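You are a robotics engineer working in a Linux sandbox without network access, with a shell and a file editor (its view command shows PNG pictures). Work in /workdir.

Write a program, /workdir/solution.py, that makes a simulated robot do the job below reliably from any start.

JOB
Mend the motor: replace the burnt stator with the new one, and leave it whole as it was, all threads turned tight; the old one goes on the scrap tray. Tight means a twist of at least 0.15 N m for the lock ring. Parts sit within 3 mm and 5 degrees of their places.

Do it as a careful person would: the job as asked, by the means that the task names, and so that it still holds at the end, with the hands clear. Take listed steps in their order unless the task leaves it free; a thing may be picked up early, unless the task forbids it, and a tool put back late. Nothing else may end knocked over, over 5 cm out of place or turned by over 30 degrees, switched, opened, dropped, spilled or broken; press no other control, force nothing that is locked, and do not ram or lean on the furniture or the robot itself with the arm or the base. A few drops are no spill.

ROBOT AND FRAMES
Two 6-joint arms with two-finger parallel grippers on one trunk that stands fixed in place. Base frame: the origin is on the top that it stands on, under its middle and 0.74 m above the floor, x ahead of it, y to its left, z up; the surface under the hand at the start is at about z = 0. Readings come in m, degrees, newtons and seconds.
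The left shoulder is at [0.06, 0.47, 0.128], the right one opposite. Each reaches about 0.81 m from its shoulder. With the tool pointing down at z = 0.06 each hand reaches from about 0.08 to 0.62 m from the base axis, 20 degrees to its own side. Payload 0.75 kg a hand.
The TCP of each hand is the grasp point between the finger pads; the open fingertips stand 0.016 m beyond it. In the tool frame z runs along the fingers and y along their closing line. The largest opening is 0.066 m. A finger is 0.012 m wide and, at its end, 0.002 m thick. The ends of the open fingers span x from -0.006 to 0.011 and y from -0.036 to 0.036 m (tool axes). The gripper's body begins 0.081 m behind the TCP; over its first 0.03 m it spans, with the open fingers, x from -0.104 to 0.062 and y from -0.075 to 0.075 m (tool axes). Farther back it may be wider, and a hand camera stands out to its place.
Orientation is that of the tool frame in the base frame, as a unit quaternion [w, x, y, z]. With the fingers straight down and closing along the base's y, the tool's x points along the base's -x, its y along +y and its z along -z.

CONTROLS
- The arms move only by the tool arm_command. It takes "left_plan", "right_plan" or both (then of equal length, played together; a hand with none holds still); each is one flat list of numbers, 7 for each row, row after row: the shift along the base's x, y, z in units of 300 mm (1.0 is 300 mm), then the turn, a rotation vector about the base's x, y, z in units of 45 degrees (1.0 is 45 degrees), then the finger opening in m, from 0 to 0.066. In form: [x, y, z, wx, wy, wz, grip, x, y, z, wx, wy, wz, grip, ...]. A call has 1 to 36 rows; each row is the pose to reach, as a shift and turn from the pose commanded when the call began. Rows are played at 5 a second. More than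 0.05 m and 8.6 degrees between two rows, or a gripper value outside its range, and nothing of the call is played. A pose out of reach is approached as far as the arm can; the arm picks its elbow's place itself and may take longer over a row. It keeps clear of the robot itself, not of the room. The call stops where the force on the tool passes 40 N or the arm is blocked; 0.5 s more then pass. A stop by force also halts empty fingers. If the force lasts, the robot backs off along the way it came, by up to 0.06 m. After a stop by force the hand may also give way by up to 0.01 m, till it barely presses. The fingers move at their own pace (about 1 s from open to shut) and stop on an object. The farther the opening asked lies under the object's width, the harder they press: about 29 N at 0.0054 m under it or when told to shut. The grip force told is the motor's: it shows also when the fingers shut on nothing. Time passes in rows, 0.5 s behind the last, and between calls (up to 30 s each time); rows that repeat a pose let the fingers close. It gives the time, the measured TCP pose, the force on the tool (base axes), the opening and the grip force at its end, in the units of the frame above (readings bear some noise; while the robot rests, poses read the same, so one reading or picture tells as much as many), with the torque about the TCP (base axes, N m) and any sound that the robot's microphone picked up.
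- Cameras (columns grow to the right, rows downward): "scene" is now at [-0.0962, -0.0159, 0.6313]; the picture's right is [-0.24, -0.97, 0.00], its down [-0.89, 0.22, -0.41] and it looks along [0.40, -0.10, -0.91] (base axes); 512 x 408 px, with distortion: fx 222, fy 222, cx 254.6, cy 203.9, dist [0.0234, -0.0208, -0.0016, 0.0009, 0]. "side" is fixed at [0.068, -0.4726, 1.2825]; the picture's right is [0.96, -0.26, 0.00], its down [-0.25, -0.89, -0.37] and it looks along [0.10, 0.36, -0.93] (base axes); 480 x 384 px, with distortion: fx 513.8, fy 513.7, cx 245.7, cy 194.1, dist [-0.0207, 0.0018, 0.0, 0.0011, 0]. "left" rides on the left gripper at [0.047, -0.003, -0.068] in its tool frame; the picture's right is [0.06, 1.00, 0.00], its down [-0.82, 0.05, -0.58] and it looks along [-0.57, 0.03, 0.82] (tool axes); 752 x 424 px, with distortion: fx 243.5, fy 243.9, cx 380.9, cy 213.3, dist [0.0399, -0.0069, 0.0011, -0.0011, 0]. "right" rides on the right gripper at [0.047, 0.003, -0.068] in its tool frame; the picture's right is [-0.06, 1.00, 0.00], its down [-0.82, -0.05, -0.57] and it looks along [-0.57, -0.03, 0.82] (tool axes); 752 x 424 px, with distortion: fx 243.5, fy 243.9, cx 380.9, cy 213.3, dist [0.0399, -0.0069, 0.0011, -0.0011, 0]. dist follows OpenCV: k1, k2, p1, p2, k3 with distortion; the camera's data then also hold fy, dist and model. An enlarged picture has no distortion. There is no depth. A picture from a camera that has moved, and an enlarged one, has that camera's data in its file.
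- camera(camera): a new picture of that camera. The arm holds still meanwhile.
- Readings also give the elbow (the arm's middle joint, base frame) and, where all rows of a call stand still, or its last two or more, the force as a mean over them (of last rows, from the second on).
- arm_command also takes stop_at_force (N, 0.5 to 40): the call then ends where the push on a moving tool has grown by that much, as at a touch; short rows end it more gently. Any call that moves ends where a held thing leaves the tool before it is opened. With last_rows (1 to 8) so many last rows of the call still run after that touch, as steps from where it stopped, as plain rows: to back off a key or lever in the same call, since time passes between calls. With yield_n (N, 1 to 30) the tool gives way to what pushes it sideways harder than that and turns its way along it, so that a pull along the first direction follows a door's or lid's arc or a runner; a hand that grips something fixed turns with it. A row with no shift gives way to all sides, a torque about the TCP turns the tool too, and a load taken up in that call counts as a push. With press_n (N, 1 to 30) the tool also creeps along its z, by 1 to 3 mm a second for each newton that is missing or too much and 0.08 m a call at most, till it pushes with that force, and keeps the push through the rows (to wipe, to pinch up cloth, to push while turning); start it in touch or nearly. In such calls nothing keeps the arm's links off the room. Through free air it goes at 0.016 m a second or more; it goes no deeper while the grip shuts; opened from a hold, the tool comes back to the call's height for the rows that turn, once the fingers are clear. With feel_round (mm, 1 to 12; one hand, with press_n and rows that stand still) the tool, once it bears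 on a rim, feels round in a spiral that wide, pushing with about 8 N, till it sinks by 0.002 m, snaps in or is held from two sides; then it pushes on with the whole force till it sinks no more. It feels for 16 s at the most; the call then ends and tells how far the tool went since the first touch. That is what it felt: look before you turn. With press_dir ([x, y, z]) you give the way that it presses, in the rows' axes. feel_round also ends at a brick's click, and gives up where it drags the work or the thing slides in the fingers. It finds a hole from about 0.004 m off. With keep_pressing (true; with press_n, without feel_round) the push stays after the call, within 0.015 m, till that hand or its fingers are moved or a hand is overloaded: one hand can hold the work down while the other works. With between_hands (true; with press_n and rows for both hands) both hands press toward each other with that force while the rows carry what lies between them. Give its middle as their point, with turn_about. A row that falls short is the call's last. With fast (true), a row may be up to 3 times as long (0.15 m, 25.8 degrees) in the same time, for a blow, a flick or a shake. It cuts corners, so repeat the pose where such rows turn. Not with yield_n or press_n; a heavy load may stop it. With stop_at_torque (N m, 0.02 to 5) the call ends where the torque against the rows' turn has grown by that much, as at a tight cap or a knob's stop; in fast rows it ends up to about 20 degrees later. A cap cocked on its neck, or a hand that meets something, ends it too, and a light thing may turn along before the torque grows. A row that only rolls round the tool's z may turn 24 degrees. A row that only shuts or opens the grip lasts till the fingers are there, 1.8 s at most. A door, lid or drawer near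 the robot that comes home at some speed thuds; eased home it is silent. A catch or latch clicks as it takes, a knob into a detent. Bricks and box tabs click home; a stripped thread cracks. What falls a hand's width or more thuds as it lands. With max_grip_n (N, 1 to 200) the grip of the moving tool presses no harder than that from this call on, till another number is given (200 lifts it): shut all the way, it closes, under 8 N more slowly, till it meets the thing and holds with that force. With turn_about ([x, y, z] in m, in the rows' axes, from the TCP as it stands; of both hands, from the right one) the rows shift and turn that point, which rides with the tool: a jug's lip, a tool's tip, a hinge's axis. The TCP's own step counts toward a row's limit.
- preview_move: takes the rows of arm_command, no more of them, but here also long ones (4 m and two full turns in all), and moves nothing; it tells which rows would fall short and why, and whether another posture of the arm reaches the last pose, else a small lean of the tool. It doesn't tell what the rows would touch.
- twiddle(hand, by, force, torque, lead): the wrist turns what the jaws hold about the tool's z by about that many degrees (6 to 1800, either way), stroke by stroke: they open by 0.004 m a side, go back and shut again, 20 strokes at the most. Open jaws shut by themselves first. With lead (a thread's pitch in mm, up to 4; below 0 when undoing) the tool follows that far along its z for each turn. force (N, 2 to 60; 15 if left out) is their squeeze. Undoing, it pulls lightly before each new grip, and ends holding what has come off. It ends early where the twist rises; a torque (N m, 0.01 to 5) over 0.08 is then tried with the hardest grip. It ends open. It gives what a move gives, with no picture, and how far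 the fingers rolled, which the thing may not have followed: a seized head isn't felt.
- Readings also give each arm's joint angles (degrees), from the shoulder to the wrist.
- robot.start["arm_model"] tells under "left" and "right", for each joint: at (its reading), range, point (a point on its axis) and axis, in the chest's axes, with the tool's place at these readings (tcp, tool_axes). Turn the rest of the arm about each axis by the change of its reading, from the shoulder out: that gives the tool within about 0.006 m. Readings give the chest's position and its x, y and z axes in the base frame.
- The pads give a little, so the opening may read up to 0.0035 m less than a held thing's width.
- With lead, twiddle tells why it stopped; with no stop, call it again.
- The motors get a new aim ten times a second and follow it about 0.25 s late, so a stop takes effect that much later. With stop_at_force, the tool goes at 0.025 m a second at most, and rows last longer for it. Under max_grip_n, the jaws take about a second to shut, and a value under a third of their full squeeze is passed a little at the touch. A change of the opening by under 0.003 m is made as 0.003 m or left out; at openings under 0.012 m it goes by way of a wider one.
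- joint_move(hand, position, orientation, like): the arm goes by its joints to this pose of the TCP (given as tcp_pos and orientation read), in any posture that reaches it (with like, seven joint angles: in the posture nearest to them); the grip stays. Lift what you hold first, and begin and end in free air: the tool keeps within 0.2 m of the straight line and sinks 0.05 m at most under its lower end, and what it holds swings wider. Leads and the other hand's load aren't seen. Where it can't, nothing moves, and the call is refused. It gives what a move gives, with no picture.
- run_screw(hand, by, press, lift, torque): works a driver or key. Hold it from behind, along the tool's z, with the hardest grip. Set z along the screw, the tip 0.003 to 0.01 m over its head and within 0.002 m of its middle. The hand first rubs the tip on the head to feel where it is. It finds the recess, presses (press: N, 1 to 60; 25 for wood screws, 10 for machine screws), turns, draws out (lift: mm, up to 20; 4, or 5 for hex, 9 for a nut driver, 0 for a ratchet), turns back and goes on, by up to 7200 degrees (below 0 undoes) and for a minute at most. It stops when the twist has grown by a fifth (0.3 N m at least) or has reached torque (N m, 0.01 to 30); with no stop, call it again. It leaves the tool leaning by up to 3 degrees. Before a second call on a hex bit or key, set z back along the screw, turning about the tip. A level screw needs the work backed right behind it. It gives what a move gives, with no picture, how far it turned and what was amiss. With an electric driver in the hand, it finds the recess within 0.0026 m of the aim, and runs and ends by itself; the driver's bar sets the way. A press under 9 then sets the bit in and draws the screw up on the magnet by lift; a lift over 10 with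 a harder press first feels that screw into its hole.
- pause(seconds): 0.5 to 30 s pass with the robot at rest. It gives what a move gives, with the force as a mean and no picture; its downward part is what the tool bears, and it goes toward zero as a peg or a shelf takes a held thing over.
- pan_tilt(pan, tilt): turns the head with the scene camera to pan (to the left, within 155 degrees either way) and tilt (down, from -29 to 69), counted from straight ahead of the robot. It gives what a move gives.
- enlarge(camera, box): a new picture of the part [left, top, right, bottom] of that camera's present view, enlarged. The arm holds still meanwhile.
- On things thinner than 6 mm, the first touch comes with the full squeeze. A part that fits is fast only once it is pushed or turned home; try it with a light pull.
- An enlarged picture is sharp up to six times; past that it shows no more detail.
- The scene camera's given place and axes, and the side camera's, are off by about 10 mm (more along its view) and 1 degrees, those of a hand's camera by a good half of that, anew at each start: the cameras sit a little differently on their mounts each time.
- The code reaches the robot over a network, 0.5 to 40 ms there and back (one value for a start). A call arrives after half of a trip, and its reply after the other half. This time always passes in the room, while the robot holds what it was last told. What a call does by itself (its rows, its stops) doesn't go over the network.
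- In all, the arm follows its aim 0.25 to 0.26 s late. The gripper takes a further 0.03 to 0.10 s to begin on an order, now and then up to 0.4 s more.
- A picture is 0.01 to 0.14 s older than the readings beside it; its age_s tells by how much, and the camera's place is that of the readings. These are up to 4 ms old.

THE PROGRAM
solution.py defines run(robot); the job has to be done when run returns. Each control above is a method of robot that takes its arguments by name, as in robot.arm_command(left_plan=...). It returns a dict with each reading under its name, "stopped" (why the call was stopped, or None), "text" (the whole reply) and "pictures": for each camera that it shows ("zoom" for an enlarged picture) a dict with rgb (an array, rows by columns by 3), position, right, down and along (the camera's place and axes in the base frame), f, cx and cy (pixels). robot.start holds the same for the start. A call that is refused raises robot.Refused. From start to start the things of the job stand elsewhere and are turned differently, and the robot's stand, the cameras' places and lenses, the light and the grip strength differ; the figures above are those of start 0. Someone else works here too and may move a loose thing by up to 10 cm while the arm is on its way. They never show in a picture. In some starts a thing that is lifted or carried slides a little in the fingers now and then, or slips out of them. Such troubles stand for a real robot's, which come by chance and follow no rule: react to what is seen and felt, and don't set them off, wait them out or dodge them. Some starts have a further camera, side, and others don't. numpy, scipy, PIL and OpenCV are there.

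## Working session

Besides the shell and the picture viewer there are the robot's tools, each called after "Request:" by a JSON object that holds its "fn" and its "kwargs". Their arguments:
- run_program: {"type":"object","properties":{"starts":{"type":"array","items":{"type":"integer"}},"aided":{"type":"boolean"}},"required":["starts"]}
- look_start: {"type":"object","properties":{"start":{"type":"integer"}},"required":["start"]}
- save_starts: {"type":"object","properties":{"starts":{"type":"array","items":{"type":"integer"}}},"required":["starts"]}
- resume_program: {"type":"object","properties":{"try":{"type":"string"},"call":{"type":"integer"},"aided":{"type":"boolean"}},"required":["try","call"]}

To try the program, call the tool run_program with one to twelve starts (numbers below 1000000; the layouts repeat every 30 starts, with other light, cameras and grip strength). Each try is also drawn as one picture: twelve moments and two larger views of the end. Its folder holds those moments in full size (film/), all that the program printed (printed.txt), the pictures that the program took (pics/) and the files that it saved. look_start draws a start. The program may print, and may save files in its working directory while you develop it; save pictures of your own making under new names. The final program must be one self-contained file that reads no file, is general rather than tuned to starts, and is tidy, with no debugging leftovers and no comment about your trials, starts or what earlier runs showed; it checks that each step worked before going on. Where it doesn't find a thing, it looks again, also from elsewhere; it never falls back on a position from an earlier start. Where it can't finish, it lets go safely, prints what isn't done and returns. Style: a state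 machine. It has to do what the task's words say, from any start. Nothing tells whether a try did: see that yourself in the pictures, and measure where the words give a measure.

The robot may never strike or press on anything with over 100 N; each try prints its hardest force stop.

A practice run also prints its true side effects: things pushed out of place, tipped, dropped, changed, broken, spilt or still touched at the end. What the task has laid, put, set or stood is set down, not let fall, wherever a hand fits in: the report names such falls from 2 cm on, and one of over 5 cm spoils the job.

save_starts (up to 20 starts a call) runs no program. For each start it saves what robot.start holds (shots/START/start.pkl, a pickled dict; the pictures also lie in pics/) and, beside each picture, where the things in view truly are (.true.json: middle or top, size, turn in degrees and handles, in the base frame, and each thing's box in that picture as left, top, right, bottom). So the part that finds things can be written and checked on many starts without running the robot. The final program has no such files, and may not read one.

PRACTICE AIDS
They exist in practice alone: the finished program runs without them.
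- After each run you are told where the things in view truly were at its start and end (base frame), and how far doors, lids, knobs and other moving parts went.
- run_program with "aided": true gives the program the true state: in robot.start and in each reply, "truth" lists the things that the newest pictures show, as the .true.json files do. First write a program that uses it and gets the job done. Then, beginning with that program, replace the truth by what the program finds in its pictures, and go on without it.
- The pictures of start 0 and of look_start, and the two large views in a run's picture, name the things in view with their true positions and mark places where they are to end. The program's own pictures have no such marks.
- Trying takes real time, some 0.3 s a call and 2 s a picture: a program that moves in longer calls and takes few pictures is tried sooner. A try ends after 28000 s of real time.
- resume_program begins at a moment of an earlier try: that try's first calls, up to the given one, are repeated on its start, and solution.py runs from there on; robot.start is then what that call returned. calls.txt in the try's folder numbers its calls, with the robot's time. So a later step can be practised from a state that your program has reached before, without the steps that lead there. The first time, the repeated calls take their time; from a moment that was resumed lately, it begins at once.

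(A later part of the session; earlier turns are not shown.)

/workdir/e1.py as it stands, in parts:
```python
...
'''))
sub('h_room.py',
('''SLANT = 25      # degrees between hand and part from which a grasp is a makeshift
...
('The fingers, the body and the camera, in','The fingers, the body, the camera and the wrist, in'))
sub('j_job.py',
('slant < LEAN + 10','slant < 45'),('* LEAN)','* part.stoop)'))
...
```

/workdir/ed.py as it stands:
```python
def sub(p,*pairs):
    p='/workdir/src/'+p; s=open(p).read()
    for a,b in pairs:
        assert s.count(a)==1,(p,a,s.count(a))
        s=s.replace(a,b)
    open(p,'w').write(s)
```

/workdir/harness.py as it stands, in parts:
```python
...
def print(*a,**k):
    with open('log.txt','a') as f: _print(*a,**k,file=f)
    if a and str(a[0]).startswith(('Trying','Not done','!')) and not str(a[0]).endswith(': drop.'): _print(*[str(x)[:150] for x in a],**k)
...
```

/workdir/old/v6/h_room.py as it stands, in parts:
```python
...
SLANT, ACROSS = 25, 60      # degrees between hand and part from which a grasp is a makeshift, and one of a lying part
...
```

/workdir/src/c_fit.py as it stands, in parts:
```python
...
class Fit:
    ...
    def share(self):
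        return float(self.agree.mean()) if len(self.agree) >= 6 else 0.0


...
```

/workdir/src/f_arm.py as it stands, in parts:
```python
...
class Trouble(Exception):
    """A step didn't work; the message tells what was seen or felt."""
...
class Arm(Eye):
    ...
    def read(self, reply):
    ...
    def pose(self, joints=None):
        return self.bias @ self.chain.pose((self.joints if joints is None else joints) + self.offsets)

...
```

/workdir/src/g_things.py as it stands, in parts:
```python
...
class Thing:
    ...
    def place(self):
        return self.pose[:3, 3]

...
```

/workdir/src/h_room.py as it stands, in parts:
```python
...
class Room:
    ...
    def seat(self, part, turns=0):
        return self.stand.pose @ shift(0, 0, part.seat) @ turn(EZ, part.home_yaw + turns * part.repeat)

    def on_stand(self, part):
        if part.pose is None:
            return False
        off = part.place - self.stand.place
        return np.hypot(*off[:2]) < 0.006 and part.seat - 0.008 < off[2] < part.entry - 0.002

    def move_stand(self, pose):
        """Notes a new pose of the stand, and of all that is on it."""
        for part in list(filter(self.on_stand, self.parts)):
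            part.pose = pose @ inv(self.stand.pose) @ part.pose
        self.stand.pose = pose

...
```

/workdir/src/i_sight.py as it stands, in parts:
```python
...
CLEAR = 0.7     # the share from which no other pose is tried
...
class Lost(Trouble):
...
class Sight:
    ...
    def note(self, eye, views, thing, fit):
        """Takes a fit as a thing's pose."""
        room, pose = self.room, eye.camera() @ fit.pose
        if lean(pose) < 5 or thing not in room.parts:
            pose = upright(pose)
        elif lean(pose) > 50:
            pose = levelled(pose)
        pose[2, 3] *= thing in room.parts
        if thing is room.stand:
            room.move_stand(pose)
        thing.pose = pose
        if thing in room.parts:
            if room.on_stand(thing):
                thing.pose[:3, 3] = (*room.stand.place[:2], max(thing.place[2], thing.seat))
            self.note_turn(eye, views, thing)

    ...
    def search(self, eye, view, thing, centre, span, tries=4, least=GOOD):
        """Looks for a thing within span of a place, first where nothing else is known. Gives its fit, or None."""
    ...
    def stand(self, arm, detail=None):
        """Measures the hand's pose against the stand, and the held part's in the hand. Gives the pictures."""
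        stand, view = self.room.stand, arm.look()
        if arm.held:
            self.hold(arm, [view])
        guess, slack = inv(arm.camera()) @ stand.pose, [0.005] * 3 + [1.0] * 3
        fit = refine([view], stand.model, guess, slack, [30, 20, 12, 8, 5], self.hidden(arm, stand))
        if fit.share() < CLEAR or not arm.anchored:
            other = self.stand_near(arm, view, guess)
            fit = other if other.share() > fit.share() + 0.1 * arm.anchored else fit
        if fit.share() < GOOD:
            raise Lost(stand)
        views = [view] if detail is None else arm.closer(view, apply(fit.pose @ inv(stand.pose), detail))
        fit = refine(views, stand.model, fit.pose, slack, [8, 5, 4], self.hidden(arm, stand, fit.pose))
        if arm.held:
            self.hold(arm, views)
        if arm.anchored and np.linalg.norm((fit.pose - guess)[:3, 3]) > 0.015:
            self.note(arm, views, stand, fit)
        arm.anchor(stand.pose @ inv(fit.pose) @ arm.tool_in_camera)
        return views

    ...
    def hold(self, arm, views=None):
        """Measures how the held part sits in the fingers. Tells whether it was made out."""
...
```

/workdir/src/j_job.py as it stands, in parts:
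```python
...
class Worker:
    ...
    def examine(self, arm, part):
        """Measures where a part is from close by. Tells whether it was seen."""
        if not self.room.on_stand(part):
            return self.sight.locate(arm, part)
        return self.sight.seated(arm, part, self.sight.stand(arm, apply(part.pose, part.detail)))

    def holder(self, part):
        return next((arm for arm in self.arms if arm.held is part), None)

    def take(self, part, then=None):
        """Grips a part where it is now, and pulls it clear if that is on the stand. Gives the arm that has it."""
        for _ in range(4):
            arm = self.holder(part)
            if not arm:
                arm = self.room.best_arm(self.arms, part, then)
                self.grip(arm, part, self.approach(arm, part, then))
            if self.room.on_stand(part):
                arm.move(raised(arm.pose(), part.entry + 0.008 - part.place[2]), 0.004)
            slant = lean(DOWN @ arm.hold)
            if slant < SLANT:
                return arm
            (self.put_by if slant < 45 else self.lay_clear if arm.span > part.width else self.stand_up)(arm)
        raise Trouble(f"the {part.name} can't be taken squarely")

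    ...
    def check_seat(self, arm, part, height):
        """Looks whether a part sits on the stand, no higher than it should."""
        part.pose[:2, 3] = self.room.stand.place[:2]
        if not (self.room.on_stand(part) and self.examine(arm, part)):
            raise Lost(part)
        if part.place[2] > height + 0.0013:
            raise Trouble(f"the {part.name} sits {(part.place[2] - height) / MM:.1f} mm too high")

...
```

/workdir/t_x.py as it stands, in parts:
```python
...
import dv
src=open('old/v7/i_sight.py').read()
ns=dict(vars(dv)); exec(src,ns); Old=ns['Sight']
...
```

```bash
cd /workdir; cat > t_e.py <<'EOF'
from ed import sub
sub('j_job.py',
('''        if not self.room.on_stand(part):
            raise Trouble(f"the {part.name} has slipped off the stand's axis")''','''        if not (arm.snapped or self.room.on_stand(part)):
            raise Trouble(f"the {part.name} has slipped off the stand's axis")'''),
('''        part.pose[:2, 3] = self.room.stand.place[:2]
''','''        self.room.centre(part)
'''),
('''            arm = self.holder(part)
            if not arm:
''','''            arm = self.holder(part)
            sure = not arm or self.sight.hold(arm)
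            if not arm:
'''),
('''            if slant < SLANT:
                return arm''','''            if slant < SLANT and sure:
                return arm'''))
sub('h_room.py',('''    def move_stand(self, pose):''','''    def centre(self, part):
        """Notes that a part is on the stand's axis, where it can't be lower than its seat."""
        part.pose[:3, 3] = (*self.stand.place[:2], max(part.place[2], part.seat))

    def move_stand(self, pose):'''))
sub('i_sight.py',('''                thing.pose[:3, 3] = (*room.stand.place[:2], max(thing.place[2], thing.seat))
''','''                room.centre(thing)
'''),
('''        if arm.held:
            self.hold(arm, views)
        if arm.anchored and np.linalg.norm((fit.pose - guess)[:3, 3]) > 0.015:
''','''        if arm.held and not self.hold(arm, views):
            raise Trouble(f"the {arm.held.name} isn't made out in the fingers")
        if arm.anchored and np.linalg.norm((fit.pose - guess)[:3, 3]) > 0.015:
            if fit.share() < CLEAR:
                raise Lost(stand)
'''))
EOF
python3 t_e.py; for s in 72 73; do echo "=== $s"; grep -n "Trying" -B9 -A3 runs/054_start$s/log.txt | cut -c1-330; done
```

```text
=== 72
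24-  [50] locate: True 0.87/1 shown 0.73 wire guard [401.6 505.1   1.2] yaw 50.8 moved [ 0.3 -1.  -0.6]
25-== ROTOR_OFF call 50 t=73.8 real 128s cpu 15s
26-  [54] fly: miss [-1.  -2.   0.5] l tip=[214.5  72.7 154. ] roll=47 lean=[1.3 7.7] F=[-3.8  9.  -3. ] w=0.066
27-  [55] stand: 0.94/2 corr [-0.5 -0.6 -0.1] [-0. -0.  0.] thrust stand [213.5  70.7  -0. ] yaw -18.5
28-  [59] stand: 0.92/2 corr [-0.3 -0.1 -0.2] [ 0.1  0.1 -0.2] thrust stand [213.5  70.7  -0. ] yaw -18.5
29-  [59] locate: True 0.94/1 shown 1.00 rotor [213.5  70.7  60.1] yaw 69.8 moved [0.  0.  0.1]
30-      [63] heard: pop 'pop'
31-  [63] grip: 270 tilt -8 w 0.018 hold [-1.5  0.3  1. ] l tip=[212.1  70.8 105.8] roll=46 lean=[-0.1  8.5] F=[-0.4  0.   0.2] w=0.0167 part=[213.5  70.7  60.1] lean 0.0 yaw 69.8
32-      [64] stopped in row 7 (left hand): the held thing left the tool; the commanded pose is now the measured one None
33:Trying to pull the rotor off: the left arm was stopped: stopped in row 7 (left hand): the held thing left the tool; the commanded pose is now the measured one.
34-== RECOVER call 64 t=99.2 real 171s cpu 20s
35-  [69] fly: miss [ 0.1  0.5 -0.2] l tip=[213.4  70.2 154.7] roll=-1 lean=[-1.5  0.9] F=[ 2.1 -8.5  1.6] w=0.066
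36-  [71] stand: 0.74/2 corr [0.5 1.1 0.2] [-0.1 -0.1  0. ] thrust stand [213.5  70.7  -0. ] yaw -18.5
--
138--10:0.11/0.1 -20:0.09/0.3 -30:0.13/0.4 -40:0.10/0.5 -50:0.07/0.6 -60:0.11/0.8 -70:0.08/0.8 -80:0.09/1.0 -90:0.11/1.1 -100:0.13/1.4 -110:0.13/1.2 -120:0.13/1.3 -130:0.10/1.4 -140:0.10/1.4 -150:0.11/1.5 -160:0.09/1.4 -170:0.09/1.5 -180:0.13/1.4 -190:0.13/1.5 -200:0.13/1.4 -210:0.12/1.5 -220:0.15/1.4 -230:0.13/1.4 -240:0.14/1.4
139-  [460] stand: 0.92/2 corr [0.2 0.  0.1] [ 0. -0. -0.] thrust stand [213.5  70.7  -0. ] yaw -18.5 <true 1 bel 1>
140-  [460] locate: True 0.88/1 shown 1.00 lock ring [213.5  70.7  77.6] yaw -48.5 <true 1 bel 1> moved [0.8 0.  0.4]
141-  [464] grip: 129 tilt 0 w 0.024 hold [ 0.3 -0.1 -0.3] l tip=[213.5  71.   79.3] roll=150 lean=[-0.4 -0.2] F=[ 0.   3.7 -0.1] w=0.0221 part=[213.5  70.7  77.6] lean 0.0 yaw -48.5
142--10:0.08/0.1 -20:0.05/0.3 -30:0.09/0.3 -40:0.09/0.5 -50:0.07/0.7 -60:0.09/0.7 -70:0.10/0.9 -80:0.05/0.8 -90:0.08/1.0 -100:0.06/1.0 -110:0.16/1.0 -120:0.20/1.0 -123:0.09/1.0 -126:0.13/0.9 -129:0.13/0.8 -132:0.12/0.9 -135:0.13/1.0 -138:0.15/1.0 -141:0.12/1.0 -151:0.09/1.3 -161:0.13/1.2 -171:0.06/0.9 -181:0.16/0.9 -191:0.17/0.9
143-  [495] stand: 0.90/2 corr [0.5 1.4 0.4] [0.3 0.  0.1] thrust stand [213.5  70.7  -0. ] yaw -18.5 <true 1 bel 1>
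144-  [495] locate: True 0.89/1 shown 1.00 lock ring [213.5  70.7  77.2] yaw 105.2 <true 1 bel 1> moved [ 0.   0.  -0.1]
145-== ROTOR_ON call 495 t=636.1 real 1019s cpu 52s
146-      [498] left hand out of reach, approached as far as the arm can: row 16 (row 16: the arm would meet the robot's body; short by 0.002 m and 4.0 degrees) None
147:Trying to push the rotor on: the left arm was stopped: left hand out of reach, approached as far as the arm can.
148-== RECOVER call 498 t=642.8 real 1027s cpu 52s
149-      [501] left hand out of reach, approached as far as the arm can: row 1 (row 1: the arm would meet the robot's body; short by 0.013 m and 1.0 degrees) None
150:Trying to get back to a safe pose: the left arm was stopped: left hand out of reach, approached as far as the arm can.
151-== RECOVER call 501 t=646.0 real 1030s cpu 52s
152-== ROTOR_ON call 505 t=650.8 real 1034s cpu 52s
153-  [508] fly: miss [ 0.3 -1.4  2.4] l tip=[122.9 239.5  90.7] roll=55 lean=[0.6 8.1] F=[ 0.  -2.2  1.7] w=0.066
=== 73
24-  [58] locate: True 0.86/1 shown 0.65 wire guard [ 502.5 -470.2   -1.3] yaw -44.7 moved [-0.8  0.3 -0.9]
25-== ROTOR_OFF call 58 t=86.1 real 167s cpu 24s
26-  [61] fly: miss [-0.7  2.2  0.6] r tip=[312.  -53.7 153.9] roll=-71 lean=[-2.  -1.4] F=[-5.8 -8.9 -2.6] w=0.0659
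27-  [62] stand: 0.94/2 corr [-0.6  1.8  0.3] [ 0.4 -0.1  0. ] thrust stand [311.3 -51.5   0. ] yaw -12.1
28-  [66] stand: 0.91/2 corr [ 0.4 -0.4 -0.1] [-0.   0.2 -0.2] thrust stand [311.3 -51.5   0. ] yaw -12.1
29-  [66] locate: True 0.90/1 shown 1.00 rotor [311.3 -51.5  60.3] yaw 77.4 moved [0.  0.  0.3]
30-  [70] grip: 270 tilt 0 w 0.018 hold [-0.2 -0.1 -1.2] r tip=[311.1 -51.4 103.6] roll=-71 lean=[0.3 0. ] F=[-0.4 -1.2  2.8] w=0.0168 part=[311.3 -51.5  60.3] lean 0.0 yaw 77.4
31-      [71] heard: pop 'pop'
32-      [71] stopped in row 8 (right hand): the held thing left the tool; the commanded pose is now the measured one 'pop'
33:Trying to pull the rotor off: the right arm was stopped: stopped in row 8 (right hand): the held thing left the tool; the commanded pose is now the measured one.
34-== RECOVER call 71 t=108.2 real 194s cpu 29s
35-  [76] fly: miss [ 5.1  0.2 -4.7] r tip=[306.2 -51.8 159.2] roll=0 lean=[2.  1.3] F=[-5.4 -8.1 -3.3] w=0.0659
36-  [78] stand: 0.75/2 corr [ 0.2 -0.6  0.1] [-0.2  0.2  0.1] thrust stand [311.3 -51.5   0. ] yaw -12.1
--
142-  [520] stand: 0.84/2 corr [ 0.2 -0.   0.2] [ 0.1 -0.1 -0. ] thrust stand [311.3 -51.5   0. ] yaw -12.1 <true 1 bel 1>
143-  [520] locate: True 0.87/1 shown 1.00 lock ring [311.3 -51.5  77.2] yaw -131.7 <true 1 bel 1> moved [-0.8  0.3  0.6]
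144-  [527] settle: miss [4.5 2.4 3.7] 
145-       miss [-1.5 -0.7 -1.8] lag [0.1  0.03 0.29 0.03 0.01 0.14] moved [-0.39 -0.03 -1.01 -0.08 -0.18 -0.2 ] slack [-0.27 -0.47 -0.37 -0.09 -0.09 -0.16] F=[-0.1  2.2 -2.6] 
146-       miss [ 0.3 -0.  -1.7] lag [ 0.02  0.2  -0.   -0.14 -0.07 -0.  ] moved [-0.02  0.01  0.    0.39  0.4  -0.02] slack [-0.27  0.47 -0.37  0.13  0.09 -0.16] F=[-1.  -1.5 -0.1] 
147-       miss [-0.7  0.4 -1.9] lag [-0.01  0.21  0.02  0.23 -0.05 -0.04] moved [ 0.01 -0.01 -0.02 -0.31 -0.02  0.01] slack [-0.25  0.47 -0.37 -0.13 -0.09 -0.16] F=[-1.2 -1.7  1. ] 
148-       miss [-0.1 -2.1 -1.7] lag [-0.02  0.2  -0.01 -0.23  0.47  0.06] moved [ 0.02  0.02  0.01  0.43 -0.5  -0.09] slack [-0.26  0.47 -0.35  0.13 -0.09 -0.16] F=[-2.9 -2.7  0.8] 
149-       miss [-0.8 -0.2 -1.4] lag [ 0.04  0.17 -0.01  0.07  0.14  0.08] moved [-0.04  0.03  0.01 -0.33  0.31 -0.02] slack [-0.27  0.47 -0.36 -0.13  0.09  0.15] F=[ 0.8 -0.5  2.4] 
150-       miss [0.5 2.  2.9] lag [ 0.   -0.35  0.    0.15 -0.43  0.03] moved [-0.    0.51 -0.   -0.    0.57 -0.  ] slack [-0.24  0.47 -0.37  0.13  0.09  0.16] F=[-1.9 -6.4 -0.4]
151:Trying to turn the lock ring tight: the lock ring isn't between the fingers, which shut to 29 mm.
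152-== RECOVER call 528 t=681.9 real 1017s cpu 55s
153-  [534] fly: miss [-0.3  1.6 -3.4] r tip=[311.5 -53.2 132.6] roll=-0 lean=[-1.6  4.2] F=[-5.1 -8.4 -1.5] w=0.0657
154-  [536] stand: 0.93/2 corr [-1.3 -1.1 -0.4] [0.2 0.5 0.1] thrust stand [311.3 -51.5   0. ] yaw -12.1 <true -4 bel 1>
```

```bash
cd /workdir; cat > t_x.py <<'EOF'
import re,glob,numpy as np,collections
d=collections.defaultdict(list)
for f in glob.glob('runs/0[45][0-9]_start*/log.txt'):
    if int(f[5:8])<46: continue
    st=None
    for l in open(f):
        if l.startswith('== '): st=l.split()[1]
        m=re.search(r'grip: .* tilt (-?\d+) w ([\d.]+) hold \[(.*?)\]',l)
        if m and abs(int(m[1]))<25: d[st].append([float(x) for x in m[3].split()])
for k,v in d.items(): v=np.array(v); print(k,len(v),'z',np.percentile(v[:,2],[0,2,10,50,90,98,100]).round(1),'xy',np.percentile(np.hypot(v[:,0],v[:,1]),[50,90,98,100]).round(1))
EOF
python3 t_x.py; sed -n '274,278p' runs/054_start62/calls.txt | cut -c1-600; sed -n '497,507p' runs/054_start72/calls.txt | cut -c1-300; grep -h "settle:" -A6 runs/054_start*/log.txt | cut -c1-200 | head -60
```

```text
GUARD_OFF 12 z [-1.3 -1.2 -0.8 -0.2  0.5  0.9  1. ] xy [0.7 1.4 1.5 1.5]
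ROTOR_OFF 16 z [-1.2 -1.1 -1.  -0.4  1.   1.   1. ] xy [0.7 1.2 1.6 1.6]
RING_OFF 52 z [-1.6 -1.2 -0.7 -0.1  0.8  1.2  1.6] xy [0.5 1.1 1.6 1.6]
SCRAP_STATOR 13 z [-2.3 -2.1 -1.3 -0.5  0.7  0.9  0.9] xy [0.8 1.1 1.3 1.3]
FIT_STATOR 13 z [-1.2 -1.2 -1.1 -0.3  0.1  0.4  0.5] xy [0.7 2.2 2.4 2.4]
RING_ON 13 z [-1.6 -1.6 -1.4  0.   0.4  0.6  0.6] xy [0.8 1.6 2.6 2.9]
TIGHTEN 55 z [-2.4 -1.9 -0.7 -0.1  1.1  1.8  2.2] xy [0.5 1.4 1.8 1.8]
ROTOR_ON 14 z [-1.5 -1.5 -1.3  0.   0.5  0.6  0.7] xy [0.6 1.2 1.7 1.8]
GUARD_ON 13 z [-1.4 -1.4 -1.4 -0.8  0.6  0.9  1. ] xy [0.6 1.4 1.6 1.7]
274 393.6 s arm_command
275 394.8 s arm_command
276 395.7 s arm_command
277 397.2 s pause
278 398.4 s arm_command
497 639.1 s arm_command
498 642.8 s arm_command
499 644.4 s pause
500 645.3 s arm_command
501 646.0 s arm_command
502 647.5 s pause
503 648.5 s arm_command
504 649.8 s arm_command
505 650.8 s arm_command
506 651.8 s arm_command
507 654.7 s arm_command
  [232] settle: miss [ 2.1  1.  -4.1] 
       miss [-0.9 -1.  -3.2] lag [ 0.15  0.39 -0.14 -0.05 -0.09  0.17] moved [-0.4   0.01  0.14  0.09  0.15 -0.38] slack [-0.27  0.47  0.37  0.1   0.09 -0.16] F=[-1.1  2.3 -0.4] 
       miss [-1.3  0.3 -2.3] lag [ 0.03  0.24 -0.03  0.21  0.19 -0.1 ] moved [-0.03  0.1   0.03  0.08 -0.39 -0.01] slack [-0.27  0.47  0.36  0.13 -0.09 -0.16] F=[ 0.8 -0.7  2. ] 
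       miss [ 1.4 -1.5  2.6] lag [-0.02 -0.16 -0.23 -0.24 -0.2  -0.02] moved [ 0.02  0.4   0.23  0.52  0.34 -0.11] slack [-0.25  0.47  0.33  0.13  0.09 -0.16] F=[-1.8  2.8  0.6]
  [234] hold: 0.81 [ 0.1  0.  -0.6] [ 0.2 -0.4 -0. ] l tip=[188.5 -64.8  95.8] roll=-45 lean=[-1.3 -9.7] F=[-1.8  2.8  0.6] w=0.029 part=[188.5 -64.8  91.7] lean 0.9 yaw -13.6
  [234] stand: 0.90/4 corr [ 0.2  0.2 -0. ] [-0.  0. -0.] thrust stand [190.  -66.3   0. ] yaw -13.6 <true -1 bel 0>
  [243] enter: True (1.0,-1.2,3.9)2 (-0.3,0.8,1.2)-0 (-0.2,0.3,0.9)0 (0.1,0.3,0.7)1 (0.3,0.1,-0.7)0 (0.3,-0.7,-0.9)9 (0.1,-0.3,-3.7)2 (0.3,-0.1,-4.0)3 (-0.1,0.8,-7.1)2
--
  [503] settle: miss [-0.7 -0.  -5.8] 
       miss [0.3 0.9 0.6] lag [ 0.17 -0.05 -0.2  -0.33  0.03  0.6 ] moved [-0.17  0.7   0.2   0.44 -0.08 -0.7 ] slack [-0.27  0.47  0.37  0.13 -0.09 -0.16] F=[-1.9 -2.2  0.2] 
       miss [-1.4 -0.3  2.2] lag [ 0.01 -0.17 -0.04  0.24  0.21  0.06] moved [ 0.2   0.17  0.04 -0.62 -0.43  0.38] slack [ 0.27  0.47  0.37 -0.13 -0.09  0.16] F=[0.8 2.7 1. ] 
       miss [1.6 1.9 1.7] lag [-0.05 -0.21 -0.03 -0.17 -0.44  0.16] moved [ 0.05 -0.07  0.03  0.41  0.62 -0.01] slack [ 0.27 -0.47  0.34  0.13  0.09  0.16] F=[ 2.7  6.7 -0.8]
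  [505] hold: 0.91 [-0.1  0.1 -0.2] [ 0.2 -0.2 -0. ] r tip=[188.7 -67.8 130.2] roll=-85 lean=[-0.4  0.8] F=[ 2.7  6.7 -0.8] w=0.0167 part=[188.4 -68.2  84.7] lean 0.9 yaw 75.9
  [505] stand: 0.90/4 corr [-0.1  0.   0.2] [ 0.  -0.1 -0. ] thrust stand [190.  -66.3   0. ] yaw -13.6
  [515] enter: True (1.2,-0.4,3.0)1 (-1.6,-0.5,0.5)-1 (0.6,-0.5,-0.3)1 (-0.1,-0.0,-0.4)-1 (-0.2,-0.0,-0.5)1 (0.7,1.2,-0.7)1 (0.1,0.7,-0.8)2 (-0.4,0.4,-1.5)2 (-0.4,0.2,-2.9)2 (0.5,-0.2,-5.2)2
--
  [236] settle: miss [-0.3  0.4 -4.3] 
       miss [ 0.7 -1.2  1. ] lag [-0.    0.22 -0.58 -0.06  0.31  0.01] moved [ 0.    0.24  0.58  0.08 -0.24  0.01] slack [0.25 0.47 0.37 0.06 0.09 0.15] F=[ 1.2 -0.9  2.4] 
       miss [ 0.3 -1.2  3.9] lag [-0.   -0.48  0.29  0.02 -0.53  0.05] moved [ 0.    0.48 -0.29 -0.08  0.21 -0.03] slack [ 0.24  0.47  0.37 -0.13 -0.09  0.16] F=[-2.7  8.8 -2.9] 
       miss [-0.4 -0.1  3.5] lag [-0.01 -0.34  0.01  0.12  0.08  0.03] moved [ 0.01 -0.03 -0.01 -0.11 -0.29  0.01] slack [ 0.24 -0.47  0.37 -0.12 -0.09  0.16] F=[ 0.9 -2.1 -2.2]
  [238] hold: 0.79 [ 0.   0.1 -0.1] [-0.   0.2 -0. ] l tip=[248.3 -25.2  96.9] roll=14 lean=[ 0.  -7.5] F=[ 0.9 -2.1 -2.2] w=0.0297 part=[248.1 -25.   90.9] lean 0.2 yaw -24.5
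  [238] stand: 0.82/4 corr [-0.  -0.3  0.1] [ 0. -0.  0.] thrust stand [247.7 -25.2   0. ] yaw -24.5 <true -1 bel -0>
  [247] enter: True (0.3,-1.9,1.5)1 (0.3,-0.6,1.2)1 (0.3,-0.7,1.0)2 (0.2,0.1,0.8)1 (0.2,0.3,-0.3)1 (-0.2,-0.1,-3.3)2 (-0.2,-0.1,-3.6)-2 (-0.3,-0.1,-3.6)1 (0.0,-0.1,-4.9)2
--
  [657] settle: miss [  8.7 -16.6 -13.2] 
       miss [ 0.4 -1.3 -8.1] lag [ 0.07  0.    0.59 -0.14 -0.6   0.1 ] moved [-2.4  -1.33  2.9   1.21 -0.89 -1.29] slack [-0.27 -0.47  0.37  0.13 -0.09 -0.16] F=[ 5.8  7.9 -0.3] 
       miss [ 1.  -0.7 -4.3] lag [-0.43  0.28 -0.36  0.48  0.32 -0.42] moved [-0.16 -1.16  2.6   0.51 -2.32 -0.73] slack [-0.27 -0.47  0.37  0.13 -0.09 -0.16] F=[4.2 7.3 0.2] 
       miss [-0.6 -0.6 -3.2] lag [ 0.16  0.08 -0.12 -0.24  0.15  0.2 ] moved [-0.71 -0.84  1.7   1.1  -1.6  -1.18] slack [-0.27 -0.47  0.37  0.13 -0.09 -0.16] F=[ 5.2  7.  -1.7]
  [658] hold: 0.35 [0. 0. 0.] [-0.  0.  0.] r tip=[289.8 -13.5 169.8] roll=28 lean=[  0.6 -22.3] F=[ 5.2  7.  -1.7] w=0.0229 part=[289.  -16.1  34.4] lean 2.6 yaw 38.6
  [658] hold: 0.35 [0. 0. 0.] [-0.  0.  0.] r tip=[289.8 -13.5 169.8] roll=28 lean=[  0.6 -22.3] F=[ 5.2  7.  -1.7] w=0.0229 part=[289.  -16.1  34.4] lean 2.6 yaw 38.6
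  [658] stand: 0.58/27 corr [ 5.2 20.9  4. ] [-4.2  0.6 -0.2] thrust stand [288.4 -16.7  -0. ] yaw 39.0
--
  [689] settle: miss [-21.6  19.2 -10.4] 
       miss [-2.9  3.5 -6.1] lag [-0.08  0.25 -0.21  0.01  0.04  0.21] moved [ 1.37 -0.25  1.68  2.42 -2.7   2.  ] slack [ 0.27 -0.47  0.37  0.13 -0.09  0.16] F=[ 4.5  5.3 -1.2] 
       miss [-2.7 -0.5 -5.4] lag [ 0.28  0.14  0.26 -0.08 -0.14  0.24] moved [ 0.02 -0.54  1.15  0.47 -1.81  0.7 ] slack [ 0.27 -0.47  0.37  0.13 -0.09  0.16] F=[4.9 5.8 0.3] 
       miss [-3.4 -3.5 -5.2] lag [ 0.02  0.23  0.14  0.09  0.54 -0.02] moved [ 0.34 -0.62  1.09 -0.18 -1.69  0.41] slack [ 0.27 -0.47  0.37 -0.13 -0.09  0.16] F=[5.2 5.1 0.9]
  [690] hold: 0.32 [0. 0. 0.] [-0.  0.  0.] r tip=[267.1   6.8 171.8] roll=22 lean=[  0.7 -24.5] F=[5.2 5.1 0.9] w=0.0229 part=[266.4   9.3  36.4] lean 0.6 yaw 35.8
  [690] hold: 0.32 [0. 0. 0.] [-0.  0.  0.] r tip=[267.1   6.8 171.8] roll=22 lean=[  0.7 -24.5] F=[5.2 5.1 0.9] w=0.0229 part=[266.4   9.3  36.4] lean 0.6 yaw 35.8
  [690] stand: 0.77/27 corr [ 2.9 22.4  1.5] [-5.9  0.3  2.7] thrust stand [263.1   5.8  -0. ] yaw 35.5
--
  [527] settle: miss [4.5 2.4 3.7] 
       miss [-1.5 -0.7 -1.8] lag [0.1  0.03 0.29 0.03 0.01 0.14] moved [-0.39 -0.03 -1.01 -0.08 -0.18 -0.2 ] slack [-0.27 -0.47 -0.37 -0.09 -0.09 -0.16] F=[-0.1  2.2 -2.6] 
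       miss [ 0.3 -0.  -1.7] lag [ 0.02  0.2  -0.   -0.14 -0.07 -0.  ] moved [-0.02  0.01  0.    0.39  0.4  -0.02] slack [-0.27  0.47 -0.37  0.13  0.09 -0.16] F=[-1.  -1.5 -0.1] 
       miss [-0.7  0.4 -1.9] lag [-0.01  0.21  0.02  0.23 -0.05 -0.04] moved [ 0.01 -0.01 -0.02 -0.31 -0.02  0.01] slack [-0.25  0.47 -0.37 -0.13 -0.09 -0.16] F=[-1.2 -1.7  1. ] 
       miss [-0.1 -2.1 -1.7] lag [-0.02  0.2  -0.01 -0.23  0.47  0.06] moved [ 0.02  0.02  0.01  0.43 -0.5  -0.09] slack [-0.26  0.47 -0.35  0.13 -0.09 -0.16] F=[-2.9 -2.7  0.8] 
       miss [-0.8 -0.2 -1.4] lag [ 0.04  0.17 -0.01  0.07  0.14  0.08] moved [-0.04  0.03  0.01 -0.33  0.31 -0.02] slack [-0.27  0.47 -0.36 -0.13  0.09  0.15] F=[ 0.8 -0.5  2.4] 
       miss [0.5 2.  2.9] lag [ 0.   -0.35  0.    0.15 -0.43  0.03] moved [-0.    0.51 -0.   -0.    0.57 -0.  ] slack [-0.24  0.47 -0.37  0.13  0.09  0.16] F=[-1.9 -6.4 -0.4]
```

```bash
cd /workdir; cat > t_x.py <<'EOF'
import re,glob,numpy as np,collections
d=collections.defaultdict(list); drops=collections.Counter(); n=0
for f in sorted(glob.glob('runs/0[345][0-9]_start*/log.txt')):
    st=None; txt=open(f).read()
    if '== SURVEY' not in txt: continue
    n+=1
    for l in open(f):
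        if l.startswith('== '): st=l.split()[1]
        m=re.search(r'\[(\d+)\] hold: ([\d.]+) \[(.*?)\] \[(.*?)\]',l)
        if m:
            v=np.array([float(x) for x in m[3].split()]); w=np.array([float(x) for x in m[4].split()])
            if np.linalg.norm(v)>2.2 and '054_start71' not in f: d[st].append((f[5:-8],m[1],m[2],v.tolist(),w.tolist()))
        if 'left the tool' in l and l.startswith('Trying'): drops[st]+=1
print(n,drops)
for k,v in d.items():
    print(k)
    for x in v[:14]: print('   ',*x)
EOF
python3 t_x.py
```

```text
80 Counter({'FIT_STATOR': 4, 'ROTOR_OFF': 4, 'ROTOR_ON': 3, 'SCRAP_STATOR': 2, 'GUARD_ON': 2, 'RING_OFF': 1, 'GUARD_OFF': 1})
GUARD_OFF
    032_start19 35 0.32 [-1.6, -0.5, 5.6] [0.0, -1.3, -0.6]
    032_start6 40 0.89 [-0.2, -0.5, 2.5] [0.1, -0.3, -0.2]
    034_start10 34 0.78 [-2.4, 0.2, 0.8] [0.1, -1.5, 0.3]
    034_start12 38 0.32 [-0.9, 0.0, 3.8] [-0.0, -0.6, -0.2]
    034_start6 39 0.90 [-2.2, 0.8, 0.1] [-0.4, -1.2, 0.1]
    045_start16 39 0.80 [-2.5, 0.2, 0.6] [-0.0, -1.7, -0.1]
    045_start18 73 0.54 [0.4, 2.7, -0.2] [-1.2, -0.3, -0.1]
    045_start33 40 0.33 [-0.9, -0.6, 5.0] [-0.2, -1.1, -2.2]
    045_start44 73 0.23 [1.3, -1.1, 6.4] [0.3, 0.4, -0.5]
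    045_start9 67 0.32 [8.7, 2.8, 0.7] [-1.3, 4.5, -1.0]
    046_start42 58 0.29 [-1.7, 0.3, 3.9] [-0.0, -0.8, -0.3]
    046_start46 42 0.23 [1.0, 0.4, 14.5] [-0.2, -1.2, -0.2]
    046_start49 39 0.33 [-0.0, -1.8, 5.9] [0.7, -0.9, 0.4]
    047_start66 42 0.26 [-37.2, -1.0, -1.5] [0.8, -18.0, 0.0]
RING_OFF
    032_start2 161 0.99 [-0.7, 0.5, 4.5] [-0.2, -1.5, -0.0]
    034_start10 171 0.98 [-0.6, 0.6, 4.0] [-0.3, -3.1, -0.0]
    034_start9 158 0.97 [0.5, 0.1, 2.8] [0.4, -0.9, -0.0]
    045_start33 237 0.99 [-0.4, 0.5, 3.1] [0.1, -0.6, -0.0]
    046_start30 184 0.99 [0.2, -0.3, 3.3] [-0.2, -0.4, 0.0]
    046_start49 164 0.93 [-0.1, -0.4, 3.0] [-0.5, -1.7, -0.0]
    047_start61 169 0.99 [-0.7, -0.1, 2.7] [-0.0, -2.4, -0.0]
    054_start73 189 0.96 [0.2, -0.2, 2.6] [-0.1, -2.4, -0.0]
    054_start96 165 0.94 [0.1, -0.4, 3.0] [0.1, -2.7, -0.0]
SCRAP_STATOR
    034_start11 196 0.58 [-0.5, -0.5, -4.7] [-0.0, -0.4, 0.0]
    034_start14 200 0.46 [-5.1, 0.1, -5.8] [-0.1, -0.7, 0.0]
    034_start7 201 0.60 [-0.8, 0.6, -5.3] [-0.3, -0.2, 0.0]
    034_start8 193 0.59 [-0.5, 0.3, -4.7] [0.0, -0.5, -0.0]
GUARD_ON
    034_start13 566 0.47 [3.6, 0.4, 2.4] [0.1, 0.6, -0.1]
    045_start10 635 0.47 [1.2, -0.4, 3.4] [0.3, 0.4, 0.5]
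    046_start42 619 0.35 [3.4, -0.1, 4.1] [0.1, 0.5, 0.2]
    046_start46 596 0.50 [1.8, 0.6, 3.0] [-0.3, 1.3, 0.1]
    047_start75 606 0.47 [2.0, 1.1, 2.1] [-0.3, -0.3, -0.0]
    054_start104 652 0.40 [7.6, -0.8, -4.3] [0.2, 3.3, -0.4]
    054_start72 576 0.50 [0.9, 1.3, 2.7] [-0.0, -0.2, -0.2]
    054_start73 641 0.52 [2.0, -0.8, 2.9] [0.1, -0.1, -0.1]
RING_ON
    045_start33 424 0.57 [0.1, -1.5, 5.1] [0.1, 0.8, 0.1]
    054_start68 285 0.57 [0.0, 2.5, -0.4] [-0.0, -0.1, -0.0]
ROTOR_ON
    054_start62 558 0.42 [-0.5, 0.1, 5.7] [-0.5, -1.8, 0.4]
    054_start62 599 0.36 [1.1, -0.0, -6.6] [0.1, 2.1, -0.0]
```

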